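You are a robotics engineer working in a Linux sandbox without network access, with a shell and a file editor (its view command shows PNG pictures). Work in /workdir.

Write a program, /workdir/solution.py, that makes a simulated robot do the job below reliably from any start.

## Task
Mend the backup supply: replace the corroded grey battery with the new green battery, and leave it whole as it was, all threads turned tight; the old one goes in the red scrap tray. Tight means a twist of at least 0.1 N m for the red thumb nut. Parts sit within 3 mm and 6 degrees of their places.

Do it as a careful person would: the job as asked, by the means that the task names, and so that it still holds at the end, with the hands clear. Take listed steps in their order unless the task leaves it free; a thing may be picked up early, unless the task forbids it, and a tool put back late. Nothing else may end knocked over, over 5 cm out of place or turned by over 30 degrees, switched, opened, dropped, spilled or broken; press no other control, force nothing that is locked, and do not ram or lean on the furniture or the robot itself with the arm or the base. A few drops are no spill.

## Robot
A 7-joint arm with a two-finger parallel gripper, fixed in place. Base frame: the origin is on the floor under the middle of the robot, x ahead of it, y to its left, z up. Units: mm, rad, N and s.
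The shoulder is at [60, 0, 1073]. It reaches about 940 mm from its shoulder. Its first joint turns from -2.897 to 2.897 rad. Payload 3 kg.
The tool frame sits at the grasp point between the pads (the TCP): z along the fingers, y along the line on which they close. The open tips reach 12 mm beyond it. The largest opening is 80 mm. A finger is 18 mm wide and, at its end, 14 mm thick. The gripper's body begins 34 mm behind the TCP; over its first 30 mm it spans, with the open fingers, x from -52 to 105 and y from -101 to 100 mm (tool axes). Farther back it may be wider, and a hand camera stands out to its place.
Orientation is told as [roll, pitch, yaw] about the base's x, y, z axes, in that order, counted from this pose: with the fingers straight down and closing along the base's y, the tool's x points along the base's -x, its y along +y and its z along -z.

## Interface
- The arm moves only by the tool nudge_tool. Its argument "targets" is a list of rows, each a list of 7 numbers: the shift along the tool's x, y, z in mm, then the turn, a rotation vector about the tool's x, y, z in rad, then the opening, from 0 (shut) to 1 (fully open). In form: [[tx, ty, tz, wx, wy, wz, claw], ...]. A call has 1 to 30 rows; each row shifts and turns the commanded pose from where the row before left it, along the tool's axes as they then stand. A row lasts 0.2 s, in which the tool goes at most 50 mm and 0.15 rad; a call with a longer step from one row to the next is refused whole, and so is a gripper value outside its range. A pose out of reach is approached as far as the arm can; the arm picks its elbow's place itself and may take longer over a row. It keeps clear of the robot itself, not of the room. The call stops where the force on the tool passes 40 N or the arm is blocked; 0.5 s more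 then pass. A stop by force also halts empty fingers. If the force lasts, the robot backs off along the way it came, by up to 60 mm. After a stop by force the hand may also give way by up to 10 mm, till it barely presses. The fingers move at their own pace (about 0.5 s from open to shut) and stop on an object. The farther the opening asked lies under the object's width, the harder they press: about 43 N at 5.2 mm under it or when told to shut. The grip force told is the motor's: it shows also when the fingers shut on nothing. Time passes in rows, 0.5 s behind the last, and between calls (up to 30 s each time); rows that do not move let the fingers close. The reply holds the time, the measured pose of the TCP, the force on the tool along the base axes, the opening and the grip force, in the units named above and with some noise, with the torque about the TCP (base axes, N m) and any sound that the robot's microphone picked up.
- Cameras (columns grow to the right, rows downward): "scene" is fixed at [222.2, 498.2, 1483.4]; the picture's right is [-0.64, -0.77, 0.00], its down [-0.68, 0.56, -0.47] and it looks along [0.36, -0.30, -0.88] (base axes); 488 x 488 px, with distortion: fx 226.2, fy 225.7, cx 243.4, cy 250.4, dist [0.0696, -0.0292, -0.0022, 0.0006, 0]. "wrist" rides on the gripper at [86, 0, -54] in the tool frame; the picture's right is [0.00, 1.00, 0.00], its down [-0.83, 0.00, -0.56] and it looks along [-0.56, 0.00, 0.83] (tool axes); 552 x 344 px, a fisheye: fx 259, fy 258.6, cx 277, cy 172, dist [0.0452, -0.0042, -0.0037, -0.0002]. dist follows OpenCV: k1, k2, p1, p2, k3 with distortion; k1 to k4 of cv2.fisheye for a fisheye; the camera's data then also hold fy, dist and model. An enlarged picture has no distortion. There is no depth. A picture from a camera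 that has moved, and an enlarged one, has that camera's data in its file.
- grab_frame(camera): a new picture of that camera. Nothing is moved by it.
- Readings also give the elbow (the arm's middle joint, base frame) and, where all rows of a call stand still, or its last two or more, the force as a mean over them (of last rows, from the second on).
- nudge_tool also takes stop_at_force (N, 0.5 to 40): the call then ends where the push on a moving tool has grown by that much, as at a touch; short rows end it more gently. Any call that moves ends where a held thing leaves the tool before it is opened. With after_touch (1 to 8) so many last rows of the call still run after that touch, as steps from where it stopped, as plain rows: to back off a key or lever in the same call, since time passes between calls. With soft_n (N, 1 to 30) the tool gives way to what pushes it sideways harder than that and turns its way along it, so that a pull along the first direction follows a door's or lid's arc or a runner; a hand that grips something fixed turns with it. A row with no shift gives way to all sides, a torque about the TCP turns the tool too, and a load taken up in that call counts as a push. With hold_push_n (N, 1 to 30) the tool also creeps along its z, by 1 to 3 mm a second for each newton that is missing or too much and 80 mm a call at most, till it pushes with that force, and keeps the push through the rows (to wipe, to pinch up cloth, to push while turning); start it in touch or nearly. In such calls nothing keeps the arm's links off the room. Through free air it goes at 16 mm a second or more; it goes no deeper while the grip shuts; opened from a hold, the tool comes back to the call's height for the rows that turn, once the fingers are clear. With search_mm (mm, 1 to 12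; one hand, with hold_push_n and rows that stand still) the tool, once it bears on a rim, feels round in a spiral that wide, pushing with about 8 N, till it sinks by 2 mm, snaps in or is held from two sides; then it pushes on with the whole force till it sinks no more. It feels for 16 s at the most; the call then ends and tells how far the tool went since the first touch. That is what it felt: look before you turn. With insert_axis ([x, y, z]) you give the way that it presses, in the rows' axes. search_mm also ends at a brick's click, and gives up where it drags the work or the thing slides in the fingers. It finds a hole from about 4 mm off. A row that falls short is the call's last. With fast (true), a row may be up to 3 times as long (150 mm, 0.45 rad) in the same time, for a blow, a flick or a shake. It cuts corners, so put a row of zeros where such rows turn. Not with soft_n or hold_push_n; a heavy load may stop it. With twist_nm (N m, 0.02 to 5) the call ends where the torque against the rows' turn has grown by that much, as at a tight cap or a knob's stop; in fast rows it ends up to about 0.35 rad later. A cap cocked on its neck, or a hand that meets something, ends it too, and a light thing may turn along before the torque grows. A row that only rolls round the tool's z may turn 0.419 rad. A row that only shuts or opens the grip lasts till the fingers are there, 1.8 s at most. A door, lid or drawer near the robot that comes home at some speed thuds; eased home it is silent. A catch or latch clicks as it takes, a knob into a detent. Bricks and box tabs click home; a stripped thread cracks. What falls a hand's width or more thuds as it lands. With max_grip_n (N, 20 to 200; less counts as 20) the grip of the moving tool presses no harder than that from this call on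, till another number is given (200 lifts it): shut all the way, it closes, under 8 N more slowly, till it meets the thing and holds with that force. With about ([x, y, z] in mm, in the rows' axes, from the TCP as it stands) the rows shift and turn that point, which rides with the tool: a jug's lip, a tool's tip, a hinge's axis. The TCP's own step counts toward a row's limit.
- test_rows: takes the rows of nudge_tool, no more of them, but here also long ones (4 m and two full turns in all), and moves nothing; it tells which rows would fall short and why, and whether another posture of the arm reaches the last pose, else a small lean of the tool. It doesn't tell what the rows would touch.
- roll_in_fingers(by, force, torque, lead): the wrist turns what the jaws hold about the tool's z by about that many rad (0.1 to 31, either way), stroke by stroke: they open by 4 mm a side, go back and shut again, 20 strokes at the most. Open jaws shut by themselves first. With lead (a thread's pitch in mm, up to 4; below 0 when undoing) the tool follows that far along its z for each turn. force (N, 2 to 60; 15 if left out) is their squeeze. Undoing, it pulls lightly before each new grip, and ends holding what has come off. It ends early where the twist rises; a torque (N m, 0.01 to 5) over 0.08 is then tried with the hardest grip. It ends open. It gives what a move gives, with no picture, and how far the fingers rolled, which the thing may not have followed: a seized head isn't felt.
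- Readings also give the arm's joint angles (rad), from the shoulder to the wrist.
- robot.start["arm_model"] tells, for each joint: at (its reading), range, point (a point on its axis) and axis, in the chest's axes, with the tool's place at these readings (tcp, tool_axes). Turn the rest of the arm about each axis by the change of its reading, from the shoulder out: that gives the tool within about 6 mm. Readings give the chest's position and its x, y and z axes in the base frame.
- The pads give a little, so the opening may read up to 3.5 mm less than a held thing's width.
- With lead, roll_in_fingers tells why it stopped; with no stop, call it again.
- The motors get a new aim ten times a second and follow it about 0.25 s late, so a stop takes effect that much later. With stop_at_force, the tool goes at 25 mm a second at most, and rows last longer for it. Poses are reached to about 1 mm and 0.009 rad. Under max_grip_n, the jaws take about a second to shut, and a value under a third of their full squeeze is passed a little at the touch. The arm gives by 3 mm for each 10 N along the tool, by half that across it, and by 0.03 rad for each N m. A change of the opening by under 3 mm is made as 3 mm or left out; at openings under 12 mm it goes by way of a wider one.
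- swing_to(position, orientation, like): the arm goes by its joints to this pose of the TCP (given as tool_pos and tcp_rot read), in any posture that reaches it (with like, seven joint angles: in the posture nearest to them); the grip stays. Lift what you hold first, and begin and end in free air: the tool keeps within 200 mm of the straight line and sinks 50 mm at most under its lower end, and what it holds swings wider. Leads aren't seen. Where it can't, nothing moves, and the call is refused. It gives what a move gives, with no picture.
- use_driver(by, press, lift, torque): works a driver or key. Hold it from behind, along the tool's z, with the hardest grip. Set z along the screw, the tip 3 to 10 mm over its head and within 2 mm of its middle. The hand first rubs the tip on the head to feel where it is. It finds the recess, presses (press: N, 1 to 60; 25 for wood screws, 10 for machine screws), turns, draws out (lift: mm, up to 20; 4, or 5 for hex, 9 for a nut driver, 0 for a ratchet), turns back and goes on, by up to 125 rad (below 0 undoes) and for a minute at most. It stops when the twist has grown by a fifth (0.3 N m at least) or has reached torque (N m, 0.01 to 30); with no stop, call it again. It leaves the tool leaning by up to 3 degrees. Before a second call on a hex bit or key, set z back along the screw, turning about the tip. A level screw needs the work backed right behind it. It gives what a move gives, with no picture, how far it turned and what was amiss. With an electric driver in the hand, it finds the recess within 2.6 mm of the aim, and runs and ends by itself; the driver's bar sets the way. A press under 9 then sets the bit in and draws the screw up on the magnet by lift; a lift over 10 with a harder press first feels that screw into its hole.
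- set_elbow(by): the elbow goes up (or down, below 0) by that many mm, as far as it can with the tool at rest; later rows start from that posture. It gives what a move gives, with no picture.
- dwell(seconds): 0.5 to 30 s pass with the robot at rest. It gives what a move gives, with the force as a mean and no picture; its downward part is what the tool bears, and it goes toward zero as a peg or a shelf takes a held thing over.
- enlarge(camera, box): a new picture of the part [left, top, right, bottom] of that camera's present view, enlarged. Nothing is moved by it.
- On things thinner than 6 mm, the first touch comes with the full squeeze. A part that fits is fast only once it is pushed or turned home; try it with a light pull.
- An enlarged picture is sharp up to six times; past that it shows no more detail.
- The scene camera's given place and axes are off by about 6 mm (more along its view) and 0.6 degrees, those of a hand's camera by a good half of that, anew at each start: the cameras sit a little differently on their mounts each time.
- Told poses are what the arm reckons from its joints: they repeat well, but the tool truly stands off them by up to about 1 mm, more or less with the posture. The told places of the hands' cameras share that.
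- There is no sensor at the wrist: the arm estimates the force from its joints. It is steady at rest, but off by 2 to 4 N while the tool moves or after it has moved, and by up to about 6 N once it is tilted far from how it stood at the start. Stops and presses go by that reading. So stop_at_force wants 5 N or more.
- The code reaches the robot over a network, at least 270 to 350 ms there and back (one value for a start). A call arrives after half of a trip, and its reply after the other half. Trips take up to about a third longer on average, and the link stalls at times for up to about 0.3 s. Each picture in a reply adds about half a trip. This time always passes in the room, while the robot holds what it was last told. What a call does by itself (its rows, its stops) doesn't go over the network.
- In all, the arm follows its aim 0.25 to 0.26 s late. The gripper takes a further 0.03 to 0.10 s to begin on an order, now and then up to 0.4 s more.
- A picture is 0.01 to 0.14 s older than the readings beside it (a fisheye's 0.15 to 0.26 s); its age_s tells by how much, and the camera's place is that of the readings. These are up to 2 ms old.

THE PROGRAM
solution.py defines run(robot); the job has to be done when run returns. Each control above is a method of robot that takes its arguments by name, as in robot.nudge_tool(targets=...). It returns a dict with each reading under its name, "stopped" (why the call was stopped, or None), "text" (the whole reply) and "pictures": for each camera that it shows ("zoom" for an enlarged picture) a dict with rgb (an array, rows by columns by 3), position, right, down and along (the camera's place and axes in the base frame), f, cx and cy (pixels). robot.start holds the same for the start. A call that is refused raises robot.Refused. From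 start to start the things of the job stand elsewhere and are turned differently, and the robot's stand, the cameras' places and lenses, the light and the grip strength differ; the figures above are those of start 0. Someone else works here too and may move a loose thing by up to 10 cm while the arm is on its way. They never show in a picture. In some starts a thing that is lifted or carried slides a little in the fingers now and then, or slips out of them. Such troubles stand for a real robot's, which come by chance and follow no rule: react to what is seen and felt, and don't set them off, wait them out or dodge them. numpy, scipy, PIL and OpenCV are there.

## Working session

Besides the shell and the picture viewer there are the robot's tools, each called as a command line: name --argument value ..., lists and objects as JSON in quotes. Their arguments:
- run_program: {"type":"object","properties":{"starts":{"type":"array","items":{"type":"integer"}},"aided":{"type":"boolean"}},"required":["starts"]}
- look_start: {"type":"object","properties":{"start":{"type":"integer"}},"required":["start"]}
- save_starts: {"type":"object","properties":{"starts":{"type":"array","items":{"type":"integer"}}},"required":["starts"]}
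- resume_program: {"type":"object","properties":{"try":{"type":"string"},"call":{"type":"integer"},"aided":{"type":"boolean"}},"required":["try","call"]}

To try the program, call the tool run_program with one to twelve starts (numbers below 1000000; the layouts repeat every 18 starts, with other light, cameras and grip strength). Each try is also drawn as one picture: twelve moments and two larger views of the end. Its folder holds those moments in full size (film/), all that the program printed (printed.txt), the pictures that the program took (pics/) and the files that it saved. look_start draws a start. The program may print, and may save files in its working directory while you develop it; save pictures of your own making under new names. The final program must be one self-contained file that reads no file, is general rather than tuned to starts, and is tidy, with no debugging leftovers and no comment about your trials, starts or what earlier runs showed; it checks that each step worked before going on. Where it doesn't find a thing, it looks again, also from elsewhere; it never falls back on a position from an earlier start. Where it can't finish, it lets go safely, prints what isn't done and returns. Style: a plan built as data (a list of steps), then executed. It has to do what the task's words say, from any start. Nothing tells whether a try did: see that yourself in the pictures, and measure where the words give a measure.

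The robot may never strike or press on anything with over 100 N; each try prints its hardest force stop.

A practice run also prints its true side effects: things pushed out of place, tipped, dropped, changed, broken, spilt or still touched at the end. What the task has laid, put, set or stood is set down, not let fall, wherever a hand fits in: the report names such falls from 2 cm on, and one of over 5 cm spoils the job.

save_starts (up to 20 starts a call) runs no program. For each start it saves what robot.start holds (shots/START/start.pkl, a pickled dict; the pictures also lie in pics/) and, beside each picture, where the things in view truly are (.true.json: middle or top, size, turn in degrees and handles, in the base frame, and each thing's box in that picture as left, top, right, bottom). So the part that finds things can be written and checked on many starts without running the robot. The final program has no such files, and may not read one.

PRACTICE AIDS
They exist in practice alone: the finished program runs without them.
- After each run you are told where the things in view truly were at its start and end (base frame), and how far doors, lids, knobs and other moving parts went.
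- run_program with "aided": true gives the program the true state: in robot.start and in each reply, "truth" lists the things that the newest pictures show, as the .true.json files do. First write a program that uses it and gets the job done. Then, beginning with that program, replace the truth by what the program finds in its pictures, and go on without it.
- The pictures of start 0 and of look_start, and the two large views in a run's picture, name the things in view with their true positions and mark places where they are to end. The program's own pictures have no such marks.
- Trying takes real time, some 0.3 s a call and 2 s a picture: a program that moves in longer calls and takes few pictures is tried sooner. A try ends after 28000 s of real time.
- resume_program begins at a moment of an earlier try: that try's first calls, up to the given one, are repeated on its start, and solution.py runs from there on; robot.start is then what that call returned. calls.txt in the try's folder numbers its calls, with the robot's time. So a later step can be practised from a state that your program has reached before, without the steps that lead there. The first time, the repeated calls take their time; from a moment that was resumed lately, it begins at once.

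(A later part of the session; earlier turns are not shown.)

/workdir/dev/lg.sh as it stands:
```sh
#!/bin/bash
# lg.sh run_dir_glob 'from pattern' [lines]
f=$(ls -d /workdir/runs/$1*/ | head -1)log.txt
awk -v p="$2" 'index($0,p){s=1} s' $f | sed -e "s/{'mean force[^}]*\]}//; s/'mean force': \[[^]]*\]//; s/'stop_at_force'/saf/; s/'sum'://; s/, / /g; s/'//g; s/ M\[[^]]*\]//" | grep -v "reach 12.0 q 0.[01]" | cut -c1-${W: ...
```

```bash
cd /workdir && W=230 dev/lg.sh 016_start15 '== find' 330
```

```text
== find the supply the new battery and the tray (call 0 t 0)
  #1 t6.7 nudge {n: 19  [-393.93 108.16 56.6 0.0 0.0 1.04] o: 80} -> [350.0 -499.9 959.1] [-0.002 0.002 -1.045] F[-1.7 1.1 1.3] w80.0 j7 0.103  
  #2 picture 1 wrist
      match supply reach 4.0 q 0.53 sup 0.84 [375.6 -546.0 743.5|0.2 0.1 -135.2] moved 4.67 err -2.6 4.1 4.0 yaw -0.2 tilt 0 (0.1s)
      match supply reach 12.0 q 0.53 sup 0.84 [375.6 -546.0 743.5|0.2 0.1 -135.2] moved 13.98 err -2.6 4.1 4.0 yaw -0.2 tilt 0 (0.1s)
  #3 t11.2 nudge {n: 14  [-48.25 20.68 14.05 -0.0 -0.0 1.3] o: 80} -> [368.8 -553.4 945.8] [0.004 -0.002 -2.346] F[-0.8 0.5 0.5] w80.0 j7 1.367  
  #4 picture 2 wrist
      match supply reach 4.0 q 0.61 sup 0.89 [380.9 -545.6 744.2|0.0 -0.0 -135.1] moved 5.38 err 2.9 4.4 4.7 yaw -0.1 tilt 0 (0.1s)
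  #5 t15.9 nudge {n: 17  [1.68 16.96 30.81 0.0 0.0 -1.51] o: 80} -> [387.0 -552.5 914.4] [0.004 0.002 -0.836] F[-2.3 -1.2 1.9] w80.0 j7 -0.005  
  #6 picture 3 wrist
      match supply reach 4.0 q 0.40 sup 0.62 [375.4 -547.5 744.0|0.6 0.3 -135.5] moved 5.83 err -3.1 2.7 4.5 yaw -0.5 tilt 0 (0.1s)
  #7 t20.8 nudge {n: 16  [4.79 9.57 -30.58 0.0 0.0 -1.49] o: 80} -> [383.9 -541.7 945.4] [-0.004 0.004 0.649] F[-0.1 0.2 0.3] w80.0 j7 -1.391  
  #8 picture 4 wrist
      match supply reach 4.0 q 0.68 sup 0.97 [375.1 -553.3 743.6|0.0 0.0 -135.3] moved 5.86 err -3.0 -3.3 4.1 yaw -0.3 tilt 0 (0.1s)
  #9 t25.4 nudge {n: 16  [5.69 11.21 30.41 -0.0 -0.01 -1.4] o: 80} -> [370.0 -544.5 915.4] [-0.003 -0.004 2.046] F[-0.2 0.3 -0.3] w80.0 j7 -2.674  
  #10 picture 5 wrist
      match supply reach 4.0 q 0.56 sup 0.81 [380.7 -553.1 743.8|-0.3 0.1 -135.3] moved 5.59 err 2.8 -3.3 4.3 yaw -0.3 tilt 0 (0.1s)
      mount [1.1 1.1 6.0|-0.2 -0.1 -0.0] supply [378.1 -549.7 740.0|0.0 0.0 -135.3] err 0.1 0.3 0.5 yaw -0.3 tilt 0
  #11 t32.7 nudge {n: 29  [-188.38 62.21 -43.93 0.0 0.0 2.66] o: 80} -> [494.6 -304.0 959.8] [0.0 0.002 -0.611] F[0.2 -1.0 -0.1] w80.0 j7 0.11  
  #12 picture 6 wrist
      match new battery reach 4.0 q 0.61 sup 0.87 [536.7 -337.8 740.0|0.0 0.0 16.6] moved 6.14 err -0.3 1.2 0.3 yaw 0.6 tilt 0 (0.0s)
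  #13 t38.0 nudge {n: 20  [-135.06 -417.18 -0.19 -0.0 -0.0 0.71] o: 80} -> [230.0 -665.3 960.0] [0.002 0.0 -1.321] F[-1.1 -0.3 -0.8] w80.0 j7 0.159  
  #14 picture 7 wrist
      match tray reach 4.0 q 0.54 sup 0.68 [247.4 -713.4 739.6|0.0 -0.0 45.2] moved 4.75 err 0.4 0.6 0.1 yaw -179.8 tilt 0 (0.0s)
      match tray reach 12.0 q 0.51 sup 0.64 [247.8 -712.9 739.8|0.0 0.0 45.1] moved 1.48 err 0.8 1.1 0.3 yaw -179.9 tilt 0 (0.0s)
      match tray reach 12.0 q 0.54 sup 0.68 [247.6 -713.2 739.7|-0.0 0.0 -134.9] moved 1.63 err 0.6 0.8 0.2 yaw 0.1 tilt 0 (0.0s)
== undo the thumb nut (call 14 t 38.0)
  #15 t42.0 nudge {n: 12  [116.81 100.27 40.16 0.0 -0.0 1.04] o: 80} -> [359.3 -568.5 920.1] [0.004 -0.005 -2.361] F[-1.7 1.7 1.2] w80.0 j7 1.396  
  #16 t43.7 nudge {n: 1  [0.0 0.0 0.0 0.0 0.0 0.0] o: 38} -> [359.2 -568.6 920.0] [0.004 -0.004 -2.359] F[-1.2 1.5 1.0] w37.5 j7 1.396  
  #17 picture 8 wrist
      match supply reach 4.0 q 0.62 sup 0.89 [378.0 -549.5 740.1|-0.0 0.0 -135.2] moved 0.26 err -0.0 0.5 0.6 yaw -0.2 tilt 0 (0.0s)
  #18 t46.9 nudge {saf: 8.0 n: 9  [-0.18 -0.42 41.87 0.0 0.0 0.0] o: 38} -> [358.9 -568.2 878.0] [-0.005 -0.003 -2.362] F[-0.9 1.3 0.0] w37.5 j7 1.424  
  #19 picture 9 wrist
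      match supply reach 4.0 q 0.54 sup 0.83 [378.0 -549.7 740.0|0.0 0.0 -135.3] moved 0.25 err -0.1 0.3 0.5 yaw -0.3 tilt 0 (0.1s)
      match supply reach 12.0 q 0.34 sup 0.58 [352.6 -574.8 740.0|-0.0 0.0 -135.3] moved 8.45 err -25.4 -24.8 0.5 yaw -0.3 tilt 0 (0.1s)
      match supply reach 12.0 q 0.50 sup 0.84 [410.2 -517.8 740.0|0.0 -0.0 44.7] moved 15.39 err 32.2 32.2 0.5 yaw 179.7 tilt 0 (0.0s)
  #20 t50.5 nudge {saf: 8.0 n: 10  [-0.47 0.33 28.05 -0.01 0.0 -0.0] o: 38} -> [358.3 -569.2 849.3] [-0.004 0.005 -2.361] F[-0.5 1.6 1.1] w37.5 j7 1.424  
  #21 t51.5 nudge {n: 1  [0.62 -0.04 -0.64 0.0 0.0 -0.0] o: 38} -> [358.6 -567.9 850.5] [-0.004 0.005 -2.361] F[-0.3 1.7 0.5] w37.5 j7 1.424  
  #22 t52.5 nudge {n: 1  [-0.51 0.68 0.55 0.0 0.0 -0.0] o: 38} -> [359.3 -568.8 849.3] [-0.004 0.005 -2.361] F[-1.4 1.6 0.3] w37.5 j7 1.424  
  #23 t53.5 nudge {n: 1  [-0.37 -0.46 -0.65 0.0 0.0 -0.0] o: 38} -> [358.2 -569.3 850.5] [-0.004 0.005 -2.361] F[-1.1 1.8 0.5] w37.5 j7 1.422  
  #24 t118.3 roll_ {by: -31 lead: -1.0 force: 20} -> [358.6 -568.9 853.0] [0.003 -0.01 2.88] F[-2.2 0.0 0.1] w28.2 j7 -3.639  { fingers rolled: -17.802 strokes: 6}
  #25 t189.1 roll_ {by: -31 lead: -1.0 force: 20} -> [359.2 -569.3 855.3] [0.01 -0.01 2.707] F[-0.6 1.2 0.3] w28.2 j7 -3.576  { fingers rolled: -15.533 strokes: 6}
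  #26 t219.1 roll_ {by: -31 lead: -1.0 force: 20} -> [357.8 -568.3 862.0] [0.012 -0.009 2.707] F[-0.2 0.1 1.4] w17.1 j7 -3.595 it has come off its thread and is still held {fingers rolled: -6.283 strokes: 3}
  #27 t220.1 nudge {n: 1  [0.0 0.0 0.0 0.0 0.0 0.0] o: 0} -> [357.8 -568.3 862.0] [0.012 -0.009 2.707] F[-0.3 -0.1 1.6] w16.7 j7 -3.595  
  #28 t223.3 nudge {n: 12  [-0.14 0.19 -16.0 0.0 0.0 -0.0] o: 0} -> [358.2 -568.4 877.6] [0.012 -0.009 2.707] F[0.0 -0.7 0.5] w16.7 j7 -3.602  
  #29 t224.3 nudge {n: 1  [-0.47 0.17 -7.51 0.0 0.0 -0.0] o: 0} -> [358.2 -568.0 884.9] [0.012 -0.009 2.707] F[-1.3 -0.6 -0.2] w16.7 j7 -3.608  
== set the thumb nut aside (call 29 t 224.3)
      parking nut [180.0 -440.0 740.0|0.0 0.0 95.1] room 130 (0.1s)
  #30 t227.6 nudge {n: 12  [-201.28 58.45 0.7 0.01 0.0 1.05] o: 0} -> [179.6 -440.3 885.1] [0.0 0.002 1.663] F[-0.4 1.3 -0.2] w16.7 j7 -2.948  
  #31 picture 10 wrist
      held nut sup 0.82 tool in part [0.3 0.3 16.8|0.0 0.2 0.0] err -0.1 -0.6 0.8 yaw -164.7 tilt 0
  #32 t234.0 nudge {saf: 8.0 n: 25  [-0.88 -0.18 120.28 -0.0 0.0 0.0] o: 0} -> [179.5 -440.5 765.4] [0.0 0.0 1.656] F[-1.5 0.2 1.0] w16.7 j7 -2.819  
  #33 t235.0 nudge {n: 1  [-0.71 -0.28 0.58 0.0 0.0 -0.0] o: 0} -> [180.5 -439.6 764.3] [0.0 0.0 1.656] F[-1.5 0.3 0.9] w16.7 j7 -2.817  
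  #34 t236.0 nudge {n: 1  [0.1 0.79 -0.52 0.0 0.0 -0.0] o: 0} -> [178.9 -439.2 765.5] [0.0 0.0 1.656] F[-1.6 0.1 1.1] w16.7 j7 -2.82  
  #35 t237.0 nudge {n: 1  [0.64 -0.77 0.68 0.0 0.0 -0.0] o: 0} -> [179.8 -440.1 764.2] [0.0 0.0 1.656] F[-1.6 0.5 1.0] w16.7 j7 -2.819  
  #36 t239.2 nudge {saf: 6.0 n: 12  [-0.41 0.05 17.38 -0.0 0.0 -0.0] o: 0} -> [180.2 -440.1 757.3] [0.0 0.0 1.656] F[-1.8 0.2 1.6] w16.7 j7 -2.812 TOUCH 
      landed 0.48 over
  #37 t240.4 nudge {n: 1  [0.0 0.0 0.0 0.0 0.0 0.0] o: 34} -> [180.2 -440.1 757.2] [0.0 0.0 1.656] F[-1.4 0.5 0.7] w33.5 j7 -2.812  
  #38 t243.2 nudge {n: 10  [0.0 0.0 -127.8 0.0 0.0 -0.0] o: 34} -> [180.0 -439.7 885.1] [0.0 0.0 1.656] F[-0.4 -0.5 1.0] w33.5 j7 -2.941  
  #39 picture 11 wrist
      match nut reach 4.0 q 0.65 sup 1.00 [180.7 -439.6 740.0|-0.0 -0.0 94.8] moved 0.77 err 0.7 0.4 0.5 yaw -165.2 tilt 0 (0.0s)
== lift off the cover (call 39 t 243.2)
  #40 t246.8 nudge {n: 11  [15.89 -229.77 -34.86 0.0 -0.0 0.88] o: 34} -> [401.2 -526.3 919.6] [0.0 0.002 0.78] F[0.3 -0.1 -0.5] w33.5 j7 -1.712  
  #41 t247.8 nudge {n: 1  [0.0 0.0 0.0 0.0 0.0 0.0] o: 36} -> [401.2 -526.3 919.9] [-0.002 0.002 0.782] F[0.4 0.0 -0.2] w36.6 j7 -1.714  
  #42 picture 12 wrist
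      match supply reach 4.0 q 0.59 sup 0.83 [377.9 -549.6 740.4|-0.0 0.0 -135.4] moved 0.43 err -0.1 0.4 0.9 yaw 0.6 tilt 0 (0.0s)
  #43 t250.9 nudge {saf: 8.0 n: 9  [-0.11 -0.17 41.51 -0.0 -0.0 0.0] o: 36} -> [401.3 -526.5 879.0] [-0.002 0.002 0.782] F[0.6 -0.2 0.1] w36.6 j7 -1.689  
  #44 picture 13 wrist
      match supply reach 4.0 q 0.62 sup 0.90 [378.0 -549.5 740.1|-0.0 -0.0 -135.3] moved 0.33 err 0.0 0.5 0.6 yaw 0.7 tilt 0 (0.1s)
  #45 t254.3 nudge {saf: 8.0 n: 10  [-0.3 0.06 28.94 -0.0 -0.0 0.0] o: 36} -> [401.9 -526.2 850.0] [-0.002 0.002 0.782] F[-0.8 -0.5 1.4] w36.6 j7 -1.681  
  #46 t255.5 nudge {n: 1  [0.0 0.0 0.0 0.0 0.0 0.0] o: 0} -> [401.7 -526.3 850.3] [-0.003 -0.005 0.782] F[-0.8 0.3 2.4] w15.8 j7 -1.688  
  #47 t258.7 nudge {n: 12  [-0.08 -0.05 -16.0 -0.0 -0.0 0.0] o: 0} -> [401.3 -526.2 865.9] [-0.003 -0.007 0.782] F[0.1 1.2 -0.8] w15.8 j7 -1.695  
  #48 t260.9 nudge {n: 7  [-0.62 -0.55 -66.72 -0.0 0.0 -0.0] o: 0} -> [402.4 -526.8 932.8] [0.005 0.0 0.782] F[-0.3 -0.5 0.0] w15.8 j7 -1.709  
      parking cover [300.0 -300.0 740.0|0.0 0.0 -135.2] room 163 (0.1s)
  #49 t264.0 nudge {n: 11  [-90.55 233.07 1.43 0.0 0.0 0.0] o: 0} -> [303.0 -296.9 930.2] [0.0 0.0 0.782] F[-0.5 0.5 -0.4] w15.8 j7 -1.751  
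  #50 picture 14 wrist
      held cover sup 0.70 tool in part [-3.1 0.1 62.2|-0.0 -0.1 179.9] err 0.7 0.9 -0.5 yaw -0.1 tilt 0
  #51 t270.5 nudge {saf: 8.0 n: 25  [1.33 -0.19 120.03 0.0 -0.0 0.0] o: 0} -> [302.4 -298.2 811.1] [0.0 0.0 0.782] F[-1.0 0.6 -1.5] w15.8 j7 -1.566  
  #52 t271.5 nudge {n: 1  [-0.29 0.3 0.94 0.0 0.0 0.0] o: 0} -> [302.2 -298.3 810.2] [0.0 0.0 0.782] F[-0.9 0.6 -1.4] w15.8 j7 -1.562  
  #53 t272.5 nudge {n: 1  [-0.5 0.23 0.04 0.0 0.0 0.0] o: 0} -> [302.3 -298.3 810.1] [0.0 0.0 0.782] F[-0.8 0.7 -1.1] w15.8 j7 -1.562  
  #54 t275.0 nudge {saf: 6.0 n: 12  [-0.27 0.31 17.93 0.0 -0.0 0.0] o: 0} -> [302.1 -297.5 802.1] [-0.002 -0.005 0.782] F[-1.0 1.3 -0.8] w15.8 j7 -1.559 TOUCH 
      landed -0.07 over
  #55 t276.2 nudge {n: 1  [0.0 0.0 0.0 0.0 0.0 0.0] o: 32} -> [302.1 -297.5 802.1] [-0.002 -0.005 0.782] F[-0.6 1.2 -0.8] w31.6 j7 -1.56  
  #56 t278.4 nudge {n: 7  [-0.41 -0.17 -82.9 0.0 -0.0 0.0] o: 32} -> [302.4 -297.5 884.8] [-0.002 -0.007 0.782] F[-0.5 -1.0 -1.1] w31.6 j7 -1.73  
  #57 picture 15 wrist
      match cover reach 4.0 q 0.55 sup 0.76 [300.0 -299.7 740.0|0.0 -0.0 -135.1] moved 0.08 err 1.0 0.3 0.5 yaw -0.1 tilt 0 (0.0s)
      match cover reach 12.0 q 0.60 sup 0.83 [300.2 -299.5 740.0|0.0 -0.0 -135.1] moved 4.71 err 1.2 0.5 0.5 yaw -0.1 tilt 0 (0.0s)
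      match cover reach 12.0 q 0.57 sup 0.81 [300.1 -299.6 740.0|-0.0 0.0 44.9] moved 4.76 err 1.1 0.4 0.5 yaw 179.9 tilt 0 (0.0s)
== pull out the link (call 57 t 278.4)
  #58 t283.6 nudge {n: 17  [-104.51 -187.07 -12.2 0.0 0.01 1.57] o: 32} -> [427.9 -499.5 897.1] [0.002 0.0 -0.8] F[-1.1 -0.7 -0.3] w31.6 j7 -0.093  
  #59 t284.8 nudge {n: 1  [0.0 0.0 0.0 0.0 0.0 0.0] o: 38} -> [427.9 -499.4 897.0] [0.002 0.0 -0.798] F[-1.0 -0.5 -0.2] w37.8 j7 -0.094  
  #60 picture 16 wrist
      match supply reach 4.0 q 0.60 sup 0.84 [378.6 -549.5 739.7|-0.0 0.0 -135.3] moved 0.71 err 0.6 0.4 0.2 yaw 0.7 tilt 0 (0.1s)
  #61 t288.0 nudge {saf: 8.0 n: 9  [-1.06 1.59 42.26 0.0 0.0 -0.01] o: 38} -> [429.5 -498.7 855.2] [0.002 0.0 -0.789] F[-0.8 0.2 1.1] w37.8 j7 -0.093  
  #62 picture 17 wrist
      match supply reach 4.0 q 0.58 sup 0.84 [378.6 -549.9 739.7|-0.0 0.1 -135.3] moved 0.31 err 0.6 0.1 0.2 yaw 0.7 tilt 0 (0.1s)
  #63 t291.4 nudge {saf: 8.0 n: 10  [-0.66 -0.28 28.43 0.0 0.0 0.0] o: 38} -> [429.9 -500.2 827.0] [-0.005 -0.003 -0.789] F[-0.5 -0.1 1.6] w37.8 j7 -0.084  
  #64 t292.4 nudge {n: 1  [0.7 0.54 0.22 -0.0 -0.0 -0.0] o: 38} -> [430.5 -498.4 826.9] [-0.005 -0.003 -0.789] F[-1.4 0.5 1.1] w37.8 j7 -0.082  
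  #65 t293.4 nudge {n: 1  [-0.15 -1.16 0.13 -0.0 -0.0 -0.0] o: 38} -> [429.7 -499.0 826.9] [-0.005 -0.003 -0.789] F[-1.5 0.4 1.0] w37.8 j7 -0.084  
  #66 t294.6 nudge {n: 1  [0.0 0.0 0.0 0.0 0.0 0.0] o: 0} -> [429.1 -499.5 827.0] [-0.003 -0.003 -0.789] F[-1.2 0.2 1.3] w17.4 j7 -0.086  
  #67 t297.8 nudge {n: 12  [-0.05 -0.05 -16.0 0.0 -0.0 -0.0] o: 0} -> [429.5 -500.0 843.1] [-0.005 -0.003 -0.789] F[-1.4 -0.3 -1.1] w17.4 j7 -0.089  {heard: pop}
  #68 t300.1 nudge {n: 7  [0.44 -0.21 -66.08 -0.0 0.0 -0.0] o: 0} -> [429.6 -498.7 908.9] [-0.005 -0.003 -0.789] F[-2.0 1.1 0.4] w17.4 j7 -0.103  
      parking link [480.0 -180.0 740.0|0.0 0.0 -105.2] room 135 (0.1s)
  #69 t303.8 nudge {n: 14  [122.38 294.63 -1.31 -0.01 -0.0 -0.52] o: 0} -> [480.2 -180.1 909.7] [0.005 0.0 -0.271] F[0.3 0.6 0.6] w17.4 j7 -0.14  
  #70 picture 18 wrist
      held link sup 0.72 tool in part [0.3 -1.3 39.4|-0.0 -0.4 90.1] err 1.4 -0.0 -0.2 yaw 0.4 tilt 1
  #71 t310.2 nudge {saf: 8.0 n: 25  [1.91 -0.55 122.31 0.01 -0.01 -0.01] o: 0} -> [479.1 -180.2 787.6] [-0.005 -0.012 -0.262] F[-1.6 1.5 0.9] w17.4 j7 0.093  
  #72 t311.2 nudge {n: 1  [0.63 0.31 0.22 0.0 -0.0 -0.0] o: 0} -> [478.5 -179.3 787.7] [-0.005 -0.01 -0.262] F[-1.4 1.8 0.5] w17.4 j7 0.093  
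  #73 t313.6 nudge {saf: 6.0 n: 13  [-0.21 -0.53 18.32 -0.0 0.0 0.0] o: 0} -> [478.7 -179.4 779.0] [-0.005 -0.012 -0.264] F[-0.9 2.0 0.6] w17.4 j7 0.106 TOUCH 
      landed -0.38 over
  #74 t314.8 nudge {n: 1  [0.0 0.0 0.0 0.0 0.0 0.0] o: 34} -> [478.5 -179.3 778.9] [0.0 -0.018 -0.263] F[-1.4 1.9 1.0] w34.4 j7 0.096  
  #75 t317.2 nudge {n: 8  [-1.91 0.0 -106.08 -0.0 0.0 -0.0] o: 34} -> [479.1 -179.9 885.4] [0.002 -0.018 -0.263] F[-0.4 0.7 0.5] w34.4 j7 -0.112  
  #76 picture 19 wrist
      match link reach 4.0 q 0.76 sup 0.91 [479.0 -178.4 740.0|-0.0 -0.0 -104.9] moved 1.71 err -0.0 0.6 0.5 yaw 0.1 tilt 0 (0.0s)
== put the old battery in the scrap tray (call 76 t 317.2)
  #77 t321.6 nudge {n: 15  [135.86 -303.77 27.08 0.09 0.18 -1.04] o: 34} -> [408.1 -522.3 885.5] [0.005 0.203 0.784] F[0.4 1.3 0.2] w34.4 j7 -1.429  
  #78 t322.8 nudge {n: 1  [0.0 0.0 0.0 0.0 0.0 0.0] o: 63} -> [408.3 -522.2 885.5] [0.005 0.203 0.784] F[0.5 1.0 0.3] w63.2 j7 -1.429  
  #79 picture 20 wrist
      match supply reach 4.0 q 0.57 sup 0.81 [378.0 -549.2 740.1|-0.0 -0.0 -135.4] moved 0.94 err 0.1 0.8 0.6 yaw 0.6 tilt 0 (0.1s)
  #80 t326.4 nudge {saf: 8.0 n: 11  [-9.85 1.88 50.49 0.0 -0.0 0.0] o: 63} -> [406.0 -520.7 833.3] [0.005 0.203 0.784] F[-2.2 0.8 0.9] w63.2 j7 -1.384  
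  #81 picture 21 wrist
      match supply reach 4.0 q 0.54 sup 0.80 [377.8 -549.2 740.3|-0.0 -0.1 -135.4] moved 0.32 err -0.1 0.9 0.8 yaw 0.6 tilt 0 (0.1s)
      match supply reach 12.0 q 0.54 sup 0.80 [377.9 -549.1 740.4|-0.0 -0.1 -135.4] moved 3.77 err -0.0 0.9 0.9 yaw 0.6 tilt 0 (0.1s)
      match supply reach 12.0 q 0.26 sup 0.53 [377.6 -549.4 740.4|0.0 0.0 44.6] moved 3.43 err -0.4 0.6 0.9 yaw -179.4 tilt 0 (0.1s)
  #82 t330.1 nudge {saf: 8.0 n: 10  [-5.46 -0.6 26.44 0.0 -0.0 0.0] o: 63} -> [406.6 -521.1 807.0] [-0.002 0.203 0.777] F[0.7 -0.7 1.7] w63.2 j7 -1.354  
  #83 t331.8 nudge {n: 1  [0.0 0.0 0.0 0.0 0.0 0.0] o: 0} -> [406.7 -521.2 807.3] [0.0 0.203 0.777] F[0.5 -0.3 1.8] w42.8 j7 -1.354  
  #84 t335.0 nudge {n: 12  [3.23 -0.0 -15.67 0.0 0.0 -0.0] o: 0} -> [406.0 -521.4 822.3] [0.0 0.203 0.777] F[0.1 1.2 -5.5] w43.1 j7 -1.37  
  #85 t337.8 nudge {n: 10  [18.41 -0.35 -92.63 0.0 0.0 -0.0] o: 0} -> [406.6 -520.7 917.5] [0.0 0.203 0.777] F[-1.5 0.3 -5.0] w43.1 j7 -1.457  
  #86 t342.0 nudge {n: 17  [174.38 -151.01 31.62 -0.23 -0.0 1.28] o: 0} -> [246.3 -713.6 916.0] [0.001 0.198 -0.524] F[-0.8 0.3 -5.6] w43.1 j7 -0.728  
  #87 picture 22 wrist
      held old battery sup 0.66 tool in part [-0.3 0.6 46.8|-0.0 11.5 179.9] err 0.4 0.1 0.5 yaw 0.0 tilt 0
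      match tray reach 4.0 q 0.82 sup 0.99 [247.4 -713.5 739.8|-0.0 0.0 45.2] moved 0.13 err 0.4 0.5 0.3 yaw -179.8 tilt 0 (0.0s)
  #88 t348.3 nudge {saf: 8.0 n: 24  [-24.48 -0.01 114.86 0.0 0.0 -0.0] o: 0} -> [247.2 -713.6 798.4] [-0.002 0.197 -0.522] F[0.0 -0.2 -4.0] w43.1 j7 -0.709  
< truncated lines 134-155 >
...007 1.344] F[-1.0 0.9 -4.4] w43.1 j7 -1.602  
  #105 t390.2 nudge {saf: 6.0 n: 13  [0.08 0.19 18.6 -0.0 0.0 0.01] o: 0} -> [720.5 -321.0 785.3] [-0.002 -0.005 1.344] F[-0.3 0.4 -2.8] w43.1 j7 -1.602 TOUCH 
      landed 0.80 over
  #106 t391.4 nudge {n: 1  [0.0 0.0 0.0 0.0 0.0 0.0] o: 59} -> [720.0 -321.4 785.7] [-0.002 -0.005 1.344] F[0.0 0.4 1.6] w58.9 j7 -1.602  
  #107 t393.8 nudge {n: 8  [-0.5 -0.2 -99.3 -0.0 0.0 0.0] o: 59} -> [719.9 -320.7 884.7] [-0.002 -0.005 1.344] F[0.5 0.4 -0.7] w58.9 j7 -1.623  
  #108 picture 26 wrist
      match new battery reach 4.0 q 0.72 sup 0.97 [721.0 -320.7 740.0|0.0 0.0 77.1] moved 0.91 err -0.0 1.3 0.3 yaw 0.1 tilt 0 (0.0s)
  #109 t399.0 nudge {n: 19  [-0.39 -0.28 0.19 -0.09 -0.09 1.57] o: 59} -> [720.1 -321.1 884.5] [0.154 0.002 -0.232] F[-0.3 -0.3 0.4] w58.9 j7 -0.265  
  #110 t403.6 nudge {n: 19  [-0.3 0.37 0.21 -0.09 0.09 1.57] o: 59} -> [720.4 -320.9 884.7] [-0.005 0.3 -1.801] F[1.9 0.0 -0.5] w58.9 j7 1.134  
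  #111 t404.6 nudge {n: 1  [0.0 0.0 0.0 0.0 0.0 0.0] o: 63} -> [720.4 -320.8 884.8] [-0.005 0.3 -1.799] F[1.7 0.1 -0.4] w62.9 j7 1.134  
  #112 picture 27 wrist
      match new battery reach 4.0 q 0.69 sup 0.97 [720.7 -321.1 739.9|0.0 -0.0 77.0] moved 0.50 err -0.3 0.9 0.2 yaw 0.0 tilt 0 (0.0s)
  #113 t408.9 nudge {saf: 8.0 n: 15  [-21.19 0.55 67.62 -0.0 0.0 -0.0] o: 63} -> [720.6 -320.8 813.4] [0.0 0.295 -1.798] F[0.1 -0.1 -1.3] w62.9 j7 1.103  
  #114 picture 28 wrist
      match new battery reach 4.0 q 0.59 sup 0.79 [720.7 -321.9 739.7|0.0 -0.0 77.1] moved 0.81 err -0.3 0.1 0.0 yaw 0.1 tilt 0 (0.0s)
  #115 t412.3 nudge {saf: 8.0 n: 10  [-9.12 0.37 26.14 0.0 0.01 -0.0] o: 63} -> [720.2 -321.8 786.2] [0.007 0.3 -1.796] F[-1.4 -0.4 1.1] w62.9 j7 1.084  
  #116 t413.3 nudge {n: 1  [-0.14 0.53 0.45 0.0 0.0 -0.0] o: 63} -> [720.0 -321.9 786.2] [0.007 0.3 -1.796] F[-1.3 -0.3 1.0] w62.9 j7 1.084  
  #117 t414.3 nudge {n: 1  [-0.0 0.7 0.5 0.0 0.0 -0.0] o: 63} -> [721.2 -322.0 785.1] [0.007 0.3 -1.796] F[-1.2 0.0 0.5] w62.9 j7 1.086  
  #118 t415.3 nudge {n: 1  [0.16 -0.48 -0.61 0.0 0.0 -0.0] o: 63} -> [721.4 -322.3 786.3] [0.007 0.3 -1.796] F[-1.3 0.0 -0.1] w62.9 j7 1.086  
  #119 t417.0 nudge {n: 1  [0.0 0.0 0.0 0.0 0.0 0.0] o: 0} -> [720.9 -322.1 786.2] [0.0 0.307 -1.798] F[-0.6 0.3 0.2] w43.1 j7 1.087  
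  #120 t420.2 nudge {n: 12  [4.84 0.0 -15.25 0.0 0.0 0.0] o: 0} -> [720.2 -322.1 802.0] [0.0 0.307 -1.799] F[-1.3 0.7 -5.7] w43.1 j7 1.091  
  #121 t423.5 nudge {n: 12  [34.88 0.68 -109.49 0.0 0.0 -0.0] o: 0} -> [721.7 -321.2 916.6] [0.0 0.307 -1.799] F[-0.3 0.6 -6.0] w43.1 j7 1.141  
  #122 t427.7 nudge {n: 17  [-31.5 -170.23 -18.4 0.22 -0.16 -1.28] o: 0} -> [564.2 -421.5 917.6] [0.005 0.084 -0.515] F[0.6 -0.8 -3.5] w43.1 j7 -0.154  
  #123 t431.9 nudge {n: 17  [151.8 -79.1 29.04 0.22 0.16 -1.28] o: 0} -> [406.6 -521.1 918.4] [-0.002 0.306 0.777] F[-0.9 -0.2 -5.6] w43.1 j7 -1.388  
  #124 picture 29 wrist
      held new battery sup 0.92 tool in part [0.9 0.2 46.4|-0.0 17.2 179.9] err 1.0 0.5 0.3 yaw 0.6 tilt 0
      match supply reach 4.0 q 0.68 sup 1.00 [378.4 -548.9 740.2|-0.0 0.0 -135.4] moved 0.68 err 0.4 1.1 0.7 yaw 0.6 tilt 0 (0.0s)
  #125 t436.1 nudge {saf: 8.0 n: 14  [-20.43 -0.13 66.78 -0.0 -0.01 -0.0] o: 0} -> [406.5 -521.5 847.7] [-0.004 0.297 0.777] F[0.9 1.6 -4.5] w43.1 j7 -1.333  
  #126 picture 30 wrist
      held new battery sup 0.92 tool in part [1.1 0.3 46.1|-0.0 17.2 179.9] err 0.2 0.4 -0.1 yaw -0.3 tilt 1
      match supply reach 4.0 q 0.69 sup 0.96 [378.6 -548.8 740.3|-0.0 0.0 -135.3] moved 0.17 err 0.6 1.2 0.8 yaw 0.7 tilt 0 (0.0s)
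  #127 t438.0 nudge {saf: 8.0 n: 2  [-2.56 -0.02 8.93 -0.0 0.0 -0.0] o: 0} -> [406.3 -521.7 838.6] [0.005 0.295 0.778] F[0.4 1.3 -5.0] w43.1 j7 -1.333  
  #128 t444.0 nudge {saf: 8.0 n: 29  [-12.47 -0.15 40.3 0.01 0.0 -0.0] o: 0} -> [406.2 -521.9 806.3] [-0.002 0.305 0.777] F[-1.2 1.6 -4.6] w43.1 j7 -1.281 TOUCH 
      landed -0.11 over
  #129 t445.2 nudge {n: 1  [0.0 0.0 0.0 0.0 0.0 0.0] o: 59} -> [406.2 -521.8 806.3] [-0.002 0.305 0.777] F[-1.1 2.0 -0.2] w58.9 j7 -1.279  
  #130 t447.2 nudge {n: 6  [23.43 -0.15 -74.41 -0.0 -0.0 0.0] o: 59} -> [405.6 -521.4 884.4] [-0.002 0.305 0.777] F[-1.1 1.7 0.3] w58.9 j7 -1.356  
== plug the link in (call 130 t 447.2)
  #131 t451.3 nudge {n: 16  [-158.4 291.62 -48.39 -0.15 -0.25 1.04] o: 59} -> [478.1 -178.7 885.3] [0.0 0.0 -0.258] F[-0.7 -0.3 2.5] w58.9 j7 -0.129  
  #132 t452.5 nudge {n: 1  [0.0 0.0 0.0 0.0 0.0 0.0] o: 38} -> [478.4 -178.6 885.3] [0.0 0.0 -0.257] F[-1.1 -0.2 2.4] w38.1 j7 -0.129  
  #133 picture 31 wrist
      match link reach 4.0 q 0.77 sup 0.92 [479.0 -178.5 740.0|-0.0 -0.0 -104.9] moved 0.11 err 0.0 0.5 0.5 yaw 0.1 tilt 0 (0.0s)
  #134 t457.1 nudge {saf: 8.0 n: 16  [-0.57 0.23 78.31 0.0 0.0 0.0] o: 38} -> [478.0 -178.4 806.9] [0.0 0.002 -0.257] F[0.4 -0.9 0.8] w38.1 j7 -0.026  
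  #135 picture 32 wrist
      match link reach 4.0 q 0.74 sup 0.88 [479.5 -178.7 739.8|-0.0 -0.0 -104.9] moved 0.51 err 0.5 0.3 0.3 yaw 0.1 tilt 0 (0.0s)
  #136 t460.4 nudge {saf: 8.0 n: 10  [-1.51 0.08 28.08 0.0 -0.0 0.0] o: 38} -> [479.8 -178.9 778.6] [0.0 0.0 -0.265] F[0.0 -0.2 1.1] w38.1 j7 0.012  
  #137 t461.6 nudge {n: 1  [0.0 0.0 0.0 0.0 0.0 0.0] o: 0} -> [480.0 -178.8 778.7] [0.0 0.0 -0.265] F[0.0 -0.5 1.6] w17.4 j7 0.012  
  #138 t464.8 nudge {n: 12  [0.0 -0.0 -16.0 0.0 0.0 0.0] o: 0} -> [479.6 -178.7 794.4] [0.0 0.0 -0.265] F[-0.2 -0.6 -0.1] w17.4 j7 -0.007  
  #139 t468.0 nudge {n: 12  [-0.41 0.01 -114.38 0.0 0.0 0.0] o: 0} -> [479.8 -178.8 909.2] [0.0 0.0 -0.265] F[-0.2 -0.4 -1.9] w17.4 j7 -0.136  
  #140 t471.6 nudge {n: 14  [-109.98 -300.34 0.4 -0.0 0.0 0.53] o: 0} -> [430.4 -499.0 908.5] [0.005 -0.002 -0.791] F[-0.4 0.1 0.1] w17.4 j7 -0.155  
  #141 picture 33 wrist
      held link sup 0.81 tool in part [0.5 0.3 38.7|-0.0 -0.0 90.0] err 0.6 -0.4 0.3 yaw -0.3 tilt 0
      match supply reach 4.0 q 0.65 sup 0.88 [378.4 -549.6 739.8|-0.0 0.1 -135.2] moved 0.92 err 0.4 0.3 0.3 yaw 0.8 tilt 0 (0.1s)
  #142 t475.4 nudge {saf: 8.0 n: 12  [0.35 -1.33 56.86 0.0 0.0 -0.0] o: 0} -> [430.0 -499.8 852.7] [-0.004 0.0 -0.791] F[-0.5 0.5 1.1] w17.4 j7 -0.152  
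  #143 picture 34 wrist
      held link sup 0.83 tool in part [0.6 -0.9 38.8|-0.0 -1.2 89.8] err 1.8 -0.8 0.4 yaw -0.2 tilt 0
      match supply reach 4.0 q 0.56 sup 0.80 [378.6 -549.9 740.0|-0.1 0.0 -135.3] moved 0.31 err 0.6 0.1 0.5 yaw 0.7 tilt 0 (0.1s)
  #144 t477.5 nudge {saf: 8.0 n: 3  [1.59 -0.43 14.84 -0.0 -0.02 0.0] o: 0} -> [428.2 -498.9 838.1] [0.002 -0.021 -0.789] F[-0.3 -0.8 0.4] w17.4 j7 -0.164  
  #145 t480.4 nudge {saf: 6.0 n: 15  [0.03 0.16 21.25 0.0 0.0 0.0] o: 0} -> [429.2 -499.5 828.0] [0.0 -0.019 -0.789] F[-0.1 -1.7 2.4] w17.4 j7 -0.164 TOUCH 
      landed 1.15 over
  #146 t483.6 nudge {hold_push_n: 30 soft_n: 3 n: 12  [0.0 0.0 0.0 0.0 0.0 0.0] o: 0} -> [429.6 -500.3 826.7] [0.002 -0.018 -0.789] F[-1.2 0.4 28.9] w17.4 j7 -0.166  { heard: snap}
  #147 t486.4 nudge {hold_push_n: 2 soft_n: 3 n: 10  [0.0 0.0 0.0 0.0 0.0 0.0] o: 0} -> [429.6 -500.2 826.7] [0.002 -0.018 -0.789] F[0.0 -1.4 2.3] w17.4 j7 -0.166  
  #148 t487.6 nudge {n: 1  [0.0 0.0 0.0 0.0 0.0 0.0] o: 34} -> [429.5 -500.1 826.5] [0.002 -0.018 -0.789] F[-0.3 -0.8 1.9] w34.4 j7 -0.166  
  #149 t489.4 nudge {n: 5  [-1.08 0.12 -59.99 -0.0 -0.0 -0.0] o: 34} -> [429.8 -499.5 886.5] [0.002 -0.018 -0.789] F[-0.1 0.0 1.5] w34.4 j7 -0.164  
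== put the cover on (call 149 t 489.4)
  #150 t493.9 nudge {n: 18  [124.93 175.21 -0.69 -0.01 0.01 -1.57] o: 34} -> [301.6 -297.6 885.5] [0.005 0.005 0.784] F[-0.6 0.5 -0.3] w34.4 j7 -1.677  
  #151 t494.9 nudge {n: 1  [0.0 0.0 0.0 0.0 0.0 0.0] o: 36} -> [301.8 -297.8 885.5] [0.007 0.005 0.784] F[-0.3 0.2 -0.4] w34.4 j7 -1.676  
  #152 picture 35 wrist
      match cover reach 4.0 q 0.54 sup 0.75 [299.6 -299.7 740.0|0.0 -0.0 -135.1] moved 0.60 err 0.6 0.3 0.5 yaw -0.1 tilt 0 (0.0s)
      match cover reach 12.0 q 0.55 sup 0.76 [299.7 -299.6 740.0|0.0 -0.0 -135.1] moved 5.29 err 0.7 0.4 0.5 yaw -0.1 tilt 0 (0.1s)
      match cover reach 12.0 q 0.54 sup 0.77 [299.7 -299.6 740.0|-0.0 0.0 44.9] moved 5.33 err 0.7 0.4 0.5 yaw 179.9 tilt 0 (0.1s)
  #153 t499.1 nudge {saf: 8.0 n: 12  [-0.38 -0.01 55.53 0.01 -0.0 0.0] o: 36} -> [302.1 -297.7 829.9] [0.002 0.002 0.784] F[-0.8 1.6 1.7] w34.4 j7 -1.651  
  #154 picture 36 wrist
      match cover reach 4.0 q 0.52 sup 0.74 [299.9 -299.5 740.2|-0.0 -0.0 -135.1] moved 0.35 err 0.9 0.5 0.7 yaw -0.1 tilt 0 (0.1s)
      match cover reach 12.0 q 0.47 sup 0.67 [300.1 -299.4 740.2|-0.0 -0.0 -135.2] moved 9.70 err 1.1 0.6 0.7 yaw -0.2 tilt 0 (0.1s)
      match cover reach 12.0 q 0.46 sup 0.66 [300.0 -299.4 740.2|0.0 0.0 44.9] moved 9.73 err 1.0 0.6 0.7 yaw 179.9 tilt 0 (0.1s)
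  #155 t502.9 nudge {saf: 8.0 n: 10  [-0.25 0.27 27.7 0.0 -0.0 -0.0] o: 36} -> [301.7 -298.1 801.9] [-0.005 -0.003 0.784] F[0.3 1.3 -0.2] w34.4 j7 -1.642  
  #156 t503.9 nudge {n: 1  [-0.78 0.3 -0.3 -0.0 0.0 0.0] o: 36} -> [302.5 -297.3 802.4] [-0.005 -0.003 0.784] F[0.2 1.3 -0.4] w34.4 j7 -1.639  
  #157 t505.1 nudge {n: 1  [0.0 0.0 0.0 0.0 0.0 0.0] o: 0} -> [302.3 -297.3 802.3] [-0.005 -0.003 0.784] F[0.3 1.1 -0.5] w15.8 j7 -1.639  
  #158 t508.3 nudge {n: 12  [-0.05 -0.08 -16.0 -0.0 0.0 0.0] o: 0} -> [302.7 -297.2 818.6] [-0.005 -0.003 0.784] F[-0.3 0.5 -0.2] w15.8 j7 -1.655  
  #159 t511.5 nudge {n: 12  [0.01 -0.36 -113.87 -0.0 0.0 0.0] o: 0} -> [301.3 -296.7 932.7] [-0.005 -0.003 0.784] F[0.3 0.3 -1.7] w15.8 j7 -1.723  
  #160 t514.7 nudge {n: 12  [135.49 -234.15 0.45 -0.01 -0.0 0.0] o: 0} -> [370.3 -559.2 931.3] [0.0 -0.005 0.784] F[-1.7 1.3 -0.5] w15.8 j7 -1.847  
  #161 picture 37 wrist
      held cover sup 0.72 tool in part [-3.2 0.7 62.0|-0.0 -0.2 179.9] err 0.5 1.0 -0.2 yaw -0.0 tilt 0
      match supply reach 4.0 q 0.65 sup 1.00 [379.4 -547.3 740.0|0.0 -0.0 -135.1] moved 2.68 err 1.4 2.7 0.5 yaw 0.9 tilt 0 (0.1s)
  #162 t516.8 nudge {n: 3  [-48.1 1.29 -0.46 0.0 0.0 0.0] o: 0} -> [402.9 -523.7 932.7] [0.0 -0.005 0.784] F[-1.1 -1.1 -0.5] w15.8 j7 -1.768  
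  #163 t518.6 nudge {saf: 8.0 n: 5  [0.15 -0.86 22.69 0.0 0.0 0.0] o: 0} -> [404.5 -524.3 909.8] [0.002 -0.005 0.775] F[0.1 -0.6 -1.1] w15.8 j7 -1.758  
  #164 t521.5 nudge {saf: 8.0 n: 10  [0.97 0.64 45.78 0.0 0.0 -0.01] o: 0} -> [403.3 -524.4 863.7] [0.0 -0.005 0.784] F[-0.3 0.0 0.6] w15.8 j7 -1.751  
  #165 t524.4 nudge {saf: 8.0 n: 16  [-0.05 -0.08 23.69 0.0 0.0 0.0] o: 0} -> [402.3 -525.2 850.4] [-0.002 0.0 0.779] F[-1.9 -0.7 -0.2] w15.8 j7 -1.74 TOUCH 
      landed 0.39 over
  #166 t525.6 nudge {n: 1  [0.0 0.0 0.0 0.0 0.0 0.0] o: 32} -> [403.3 -525.0 850.4] [-0.002 0.002 0.779] F[-1.3 0.3 1.2] w31.6 j7 -1.737  
  #167 t527.4 nudge {n: 5  [0.12 -0.12 -60.0 -0.0 -0.0 0.0] o: 32} -> [403.1 -524.3 910.6] [-0.002 0.002 0.779] F[-0.4 0.3 0.5] w31.6 j7 -1.745  
== turn the thumb nut tight (call 167 t 527.4)
  #168 t530.5 nudge {n: 11  [8.64 230.38 25.47 -0.0 -0.0 -0.88] o: 32} -> [180.6 -440.3 885.0] [-0.007 -0.002 1.657] F[-0.9 0.3 1.8] w31.6 j7 -2.969  
  #169 t531.7 nudge {n: 1  [0.0 0.0 0.0 0.0 0.0 0.0] o: 38} -> [180.5 -440.2 885.0] [-0.007 -0.004 1.657] F[-0.9 0.2 1.8] w37.8 j7 -2.967  
  #170 picture 38 wrist
      match nut reach 4.0 q 0.65 sup 1.00 [180.7 -439.5 740.0|0.0 -0.0 94.7] moved 0.11 err 0.7 0.5 0.5 yaw -165.3 tilt 0 (0.0s)
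  #171 t537.2 nudge {saf: 8.0 n: 21  [-0.48 0.13 102.02 -0.01 0.0 0.0] o: 38} -> [180.3 -439.7 782.5] [0.002 0.0 1.656] F[0.4 -0.9 1.9] w37.8 j7 -2.929  
  #172 picture 39 wrist
      match nut reach 4.0 q 0.73 sup 0.98 [180.9 -439.5 740.0|0.0 -0.0 94.7] moved 0.18 err 0.9 0.5 0.5 yaw -165.3 tilt 0 (0.0s)
  #173 t540.5 nudge {saf: 8.0 n: 10  [-0.12 -0.6 27.54 0.0 -0.0 0.0] o: 38} -> [180.9 -440.1 754.6] [0.002 0.0 1.656] F[0.8 -0.7 1.7] w37.8 j7 -2.92  
  #174 t541.5 nudge {n: 1  [-0.56 -0.0 -0.36 -0.0 -0.0 -0.0] o: 38} -> [180.9 -440.0 754.7] [0.002 0.0 1.656] F[0.6 -0.8 1.7] w37.8 j7 -2.92  
  #175 t542.8 nudge {n: 1  [0.0 0.0 0.0 0.0 0.0 0.0] o: 0} -> [180.9 -439.9 754.6] [0.002 0.0 1.656] F[0.5 -0.6 1.7] w17.1 j7 -2.92  
  #176 t546.0 nudge {n: 12  [0.0 0.03 -16.0 -0.0 -0.0 -0.0] o: 0} -> [180.9 -439.6 770.4] [0.002 0.0 1.656] F[0.7 -0.1 0.9] w17.1 j7 -2.92  
  #177 t549.2 nudge {n: 12  [0.3 0.25 -114.6 -0.0 -0.0 -0.0] o: 0} -> [181.5 -439.0 885.3] [0.002 0.0 1.656] F[0.2 1.2 -0.4] w17.1 j7 -2.95  
  #178 t554.4 nudge {n: 22  [-22.35 -89.58 0.02 0.0 -0.0 2.01] o: 0} -> [270.8 -503.3 885.0] [0.0 0.005 -0.353] F[-1.3 0.4 0.5] w17.1 j7 -0.845  
  #179 t559.8 nudge {n: 22  [-71.74 58.11 0.11 -0.0 -0.0 2.01] o: 0} -> [359.4 -567.0 884.8] [-0.002 -0.002 -2.365] F[-0.5 1.2 0.3] w17.1 j7 1.121  
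  #180 picture 40 wrist
      held nut sup 1.00 tool in part [1.5 -0.1 14.5|-0.0 -0.2 -0.0] err 0.5 1.0 -0.2 yaw -165.5 tilt 0
      match supply reach 4.0 q 0.63 sup 0.93 [378.4 -548.9 740.1|0.0 0.0 -135.3] moved 1.94 err 0.3 1.0 0.6 yaw 0.7 tilt 0 (0.1s)
  #181 t562.1 nudge {saf: 8.0 n: 4  [-2.36 0.41 15.23 -0.0 -0.0 -0.0] o: 0} -> [357.8 -569.1 869.7] [-0.002 -0.002 -2.367] F[0.5 0.8 1.2] w17.1 j7 1.11  
  #182 picture 41 wrist
      held nut sup 0.82 tool in part [1.4 -0.0 14.5|-0.0 -0.2 -0.0] err 0.8 0.8 -0.3 yaw -165.6 tilt 0
      match supply reach 4.0 q 0.57 sup 0.89 [377.9 -549.1 740.2|0.0 0.0 -135.3] moved 0.53 err -0.1 0.9 0.7 yaw 0.7 tilt 0 (0.0s)
  #183 t563.9 nudge {saf: 8.0 n: 2  [-0.05 -0.12 9.08 -0.0 -0.0 -0.0] o: 0} -> [358.0 -569.3 859.8] [-0.002 -0.003 -2.356] F[0.5 1.1 -0.1] w17.1 j7 1.096  
  #184 t564.9 nudge {n: 1  [-0.07 -0.38 -0.82 0.0 -0.0 0.0] o: 0} -> [358.0 -569.2 861.3] [-0.002 -0.002 -2.356] F[0.6 0.9 -0.3] w17.1 j7 1.096  
  #185 t567.0 nudge {saf: 5.0 n: 15  [-0.08 -0.32 21.68 -0.0 -0.0 0.01] o: 0} -> [357.9 -569.1 854.4] [0.002 -0.004 -2.356] F[0.4 1.1 0.7] w17.1 j7 1.091 TOUCH 
      landed 4.78 over
  #186 t569.0 nudge {hold_push_n: 4 soft_n: 3 n: 6  [0.0 0.0 0.0 0.0 0.0 0.0] o: 0} -> [357.9 -569.1 854.3] [0.003 -0.004 -2.356] F[-0.2 2.7 4.3] w17.1 j7 1.091  
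  #187 t636.9 roll_ {by: 31 lead: 1.0 force: 20 torque: 0.16} -> [358.2 -568.7 850.6] [0.0 -0.005 2.875] F[-0.9 1.0 1.0] w28.2 j7 1.944  { fingers rolled: 19.897 strokes: 7}
  #188 t711.5 roll_ {by: 31 lead: 1.0 force: 20 torque: 0.16} -> [358.2 -568.9 848.1] [-0.007 0.004 -1.48] F[-0.4 0.0 1.0] w28.2 j7 0.188 the twist at the wrist rose to the torque asked for { fingers rolled: 17.558 strokes: 8}
  #189 t712.5 nudge {n: 1  [0.0 0.0 0.0 0.0 0.0 0.0] o: 34} -> [358.2 -568.9 848.1] [-0.007 0.004 -1.48] F[-0.4 0.0 1.1] w34.1 j7 0.188  
  #190 t714.3 nudge {n: 5  [0.24 -0.42 -60.0 0.0 0.0 0.0] o: 34} -> [358.1 -567.9 908.5] [-0.007 0.004 -1.48] F[0.0 0.1 0.0] w34.1 j7 0.222  
== stand clear (call 190 t 714.3)
  #191 t716.1 nudge {n: 5  [61.05 10.42 -51.35 -0.01 -0.01 -0.43] o: 34} -> [353.1 -505.8 959.5] [-0.002 0.002 -1.042] F[0.1 0.6 -0.9] w34.1 j7 -0.096  
  #192 picture 42 wrist
      match supply reach 4.0 q 0.50 sup 0.83 [378.1 -548.7 739.7|0.1 -0.0 -135.5] moved 0.64 err 1.0 1.3 0.2 yaw 0.5 tilt 0 (0.1s)
      match supply reach 12.0 q 0.50 sup 0.83 [378.0 -548.6 739.8|0.0 -0.0 -135.6] moved 14.38 err 1.0 1.4 0.3 yaw 0.4 tilt 0 (0.1s)
```

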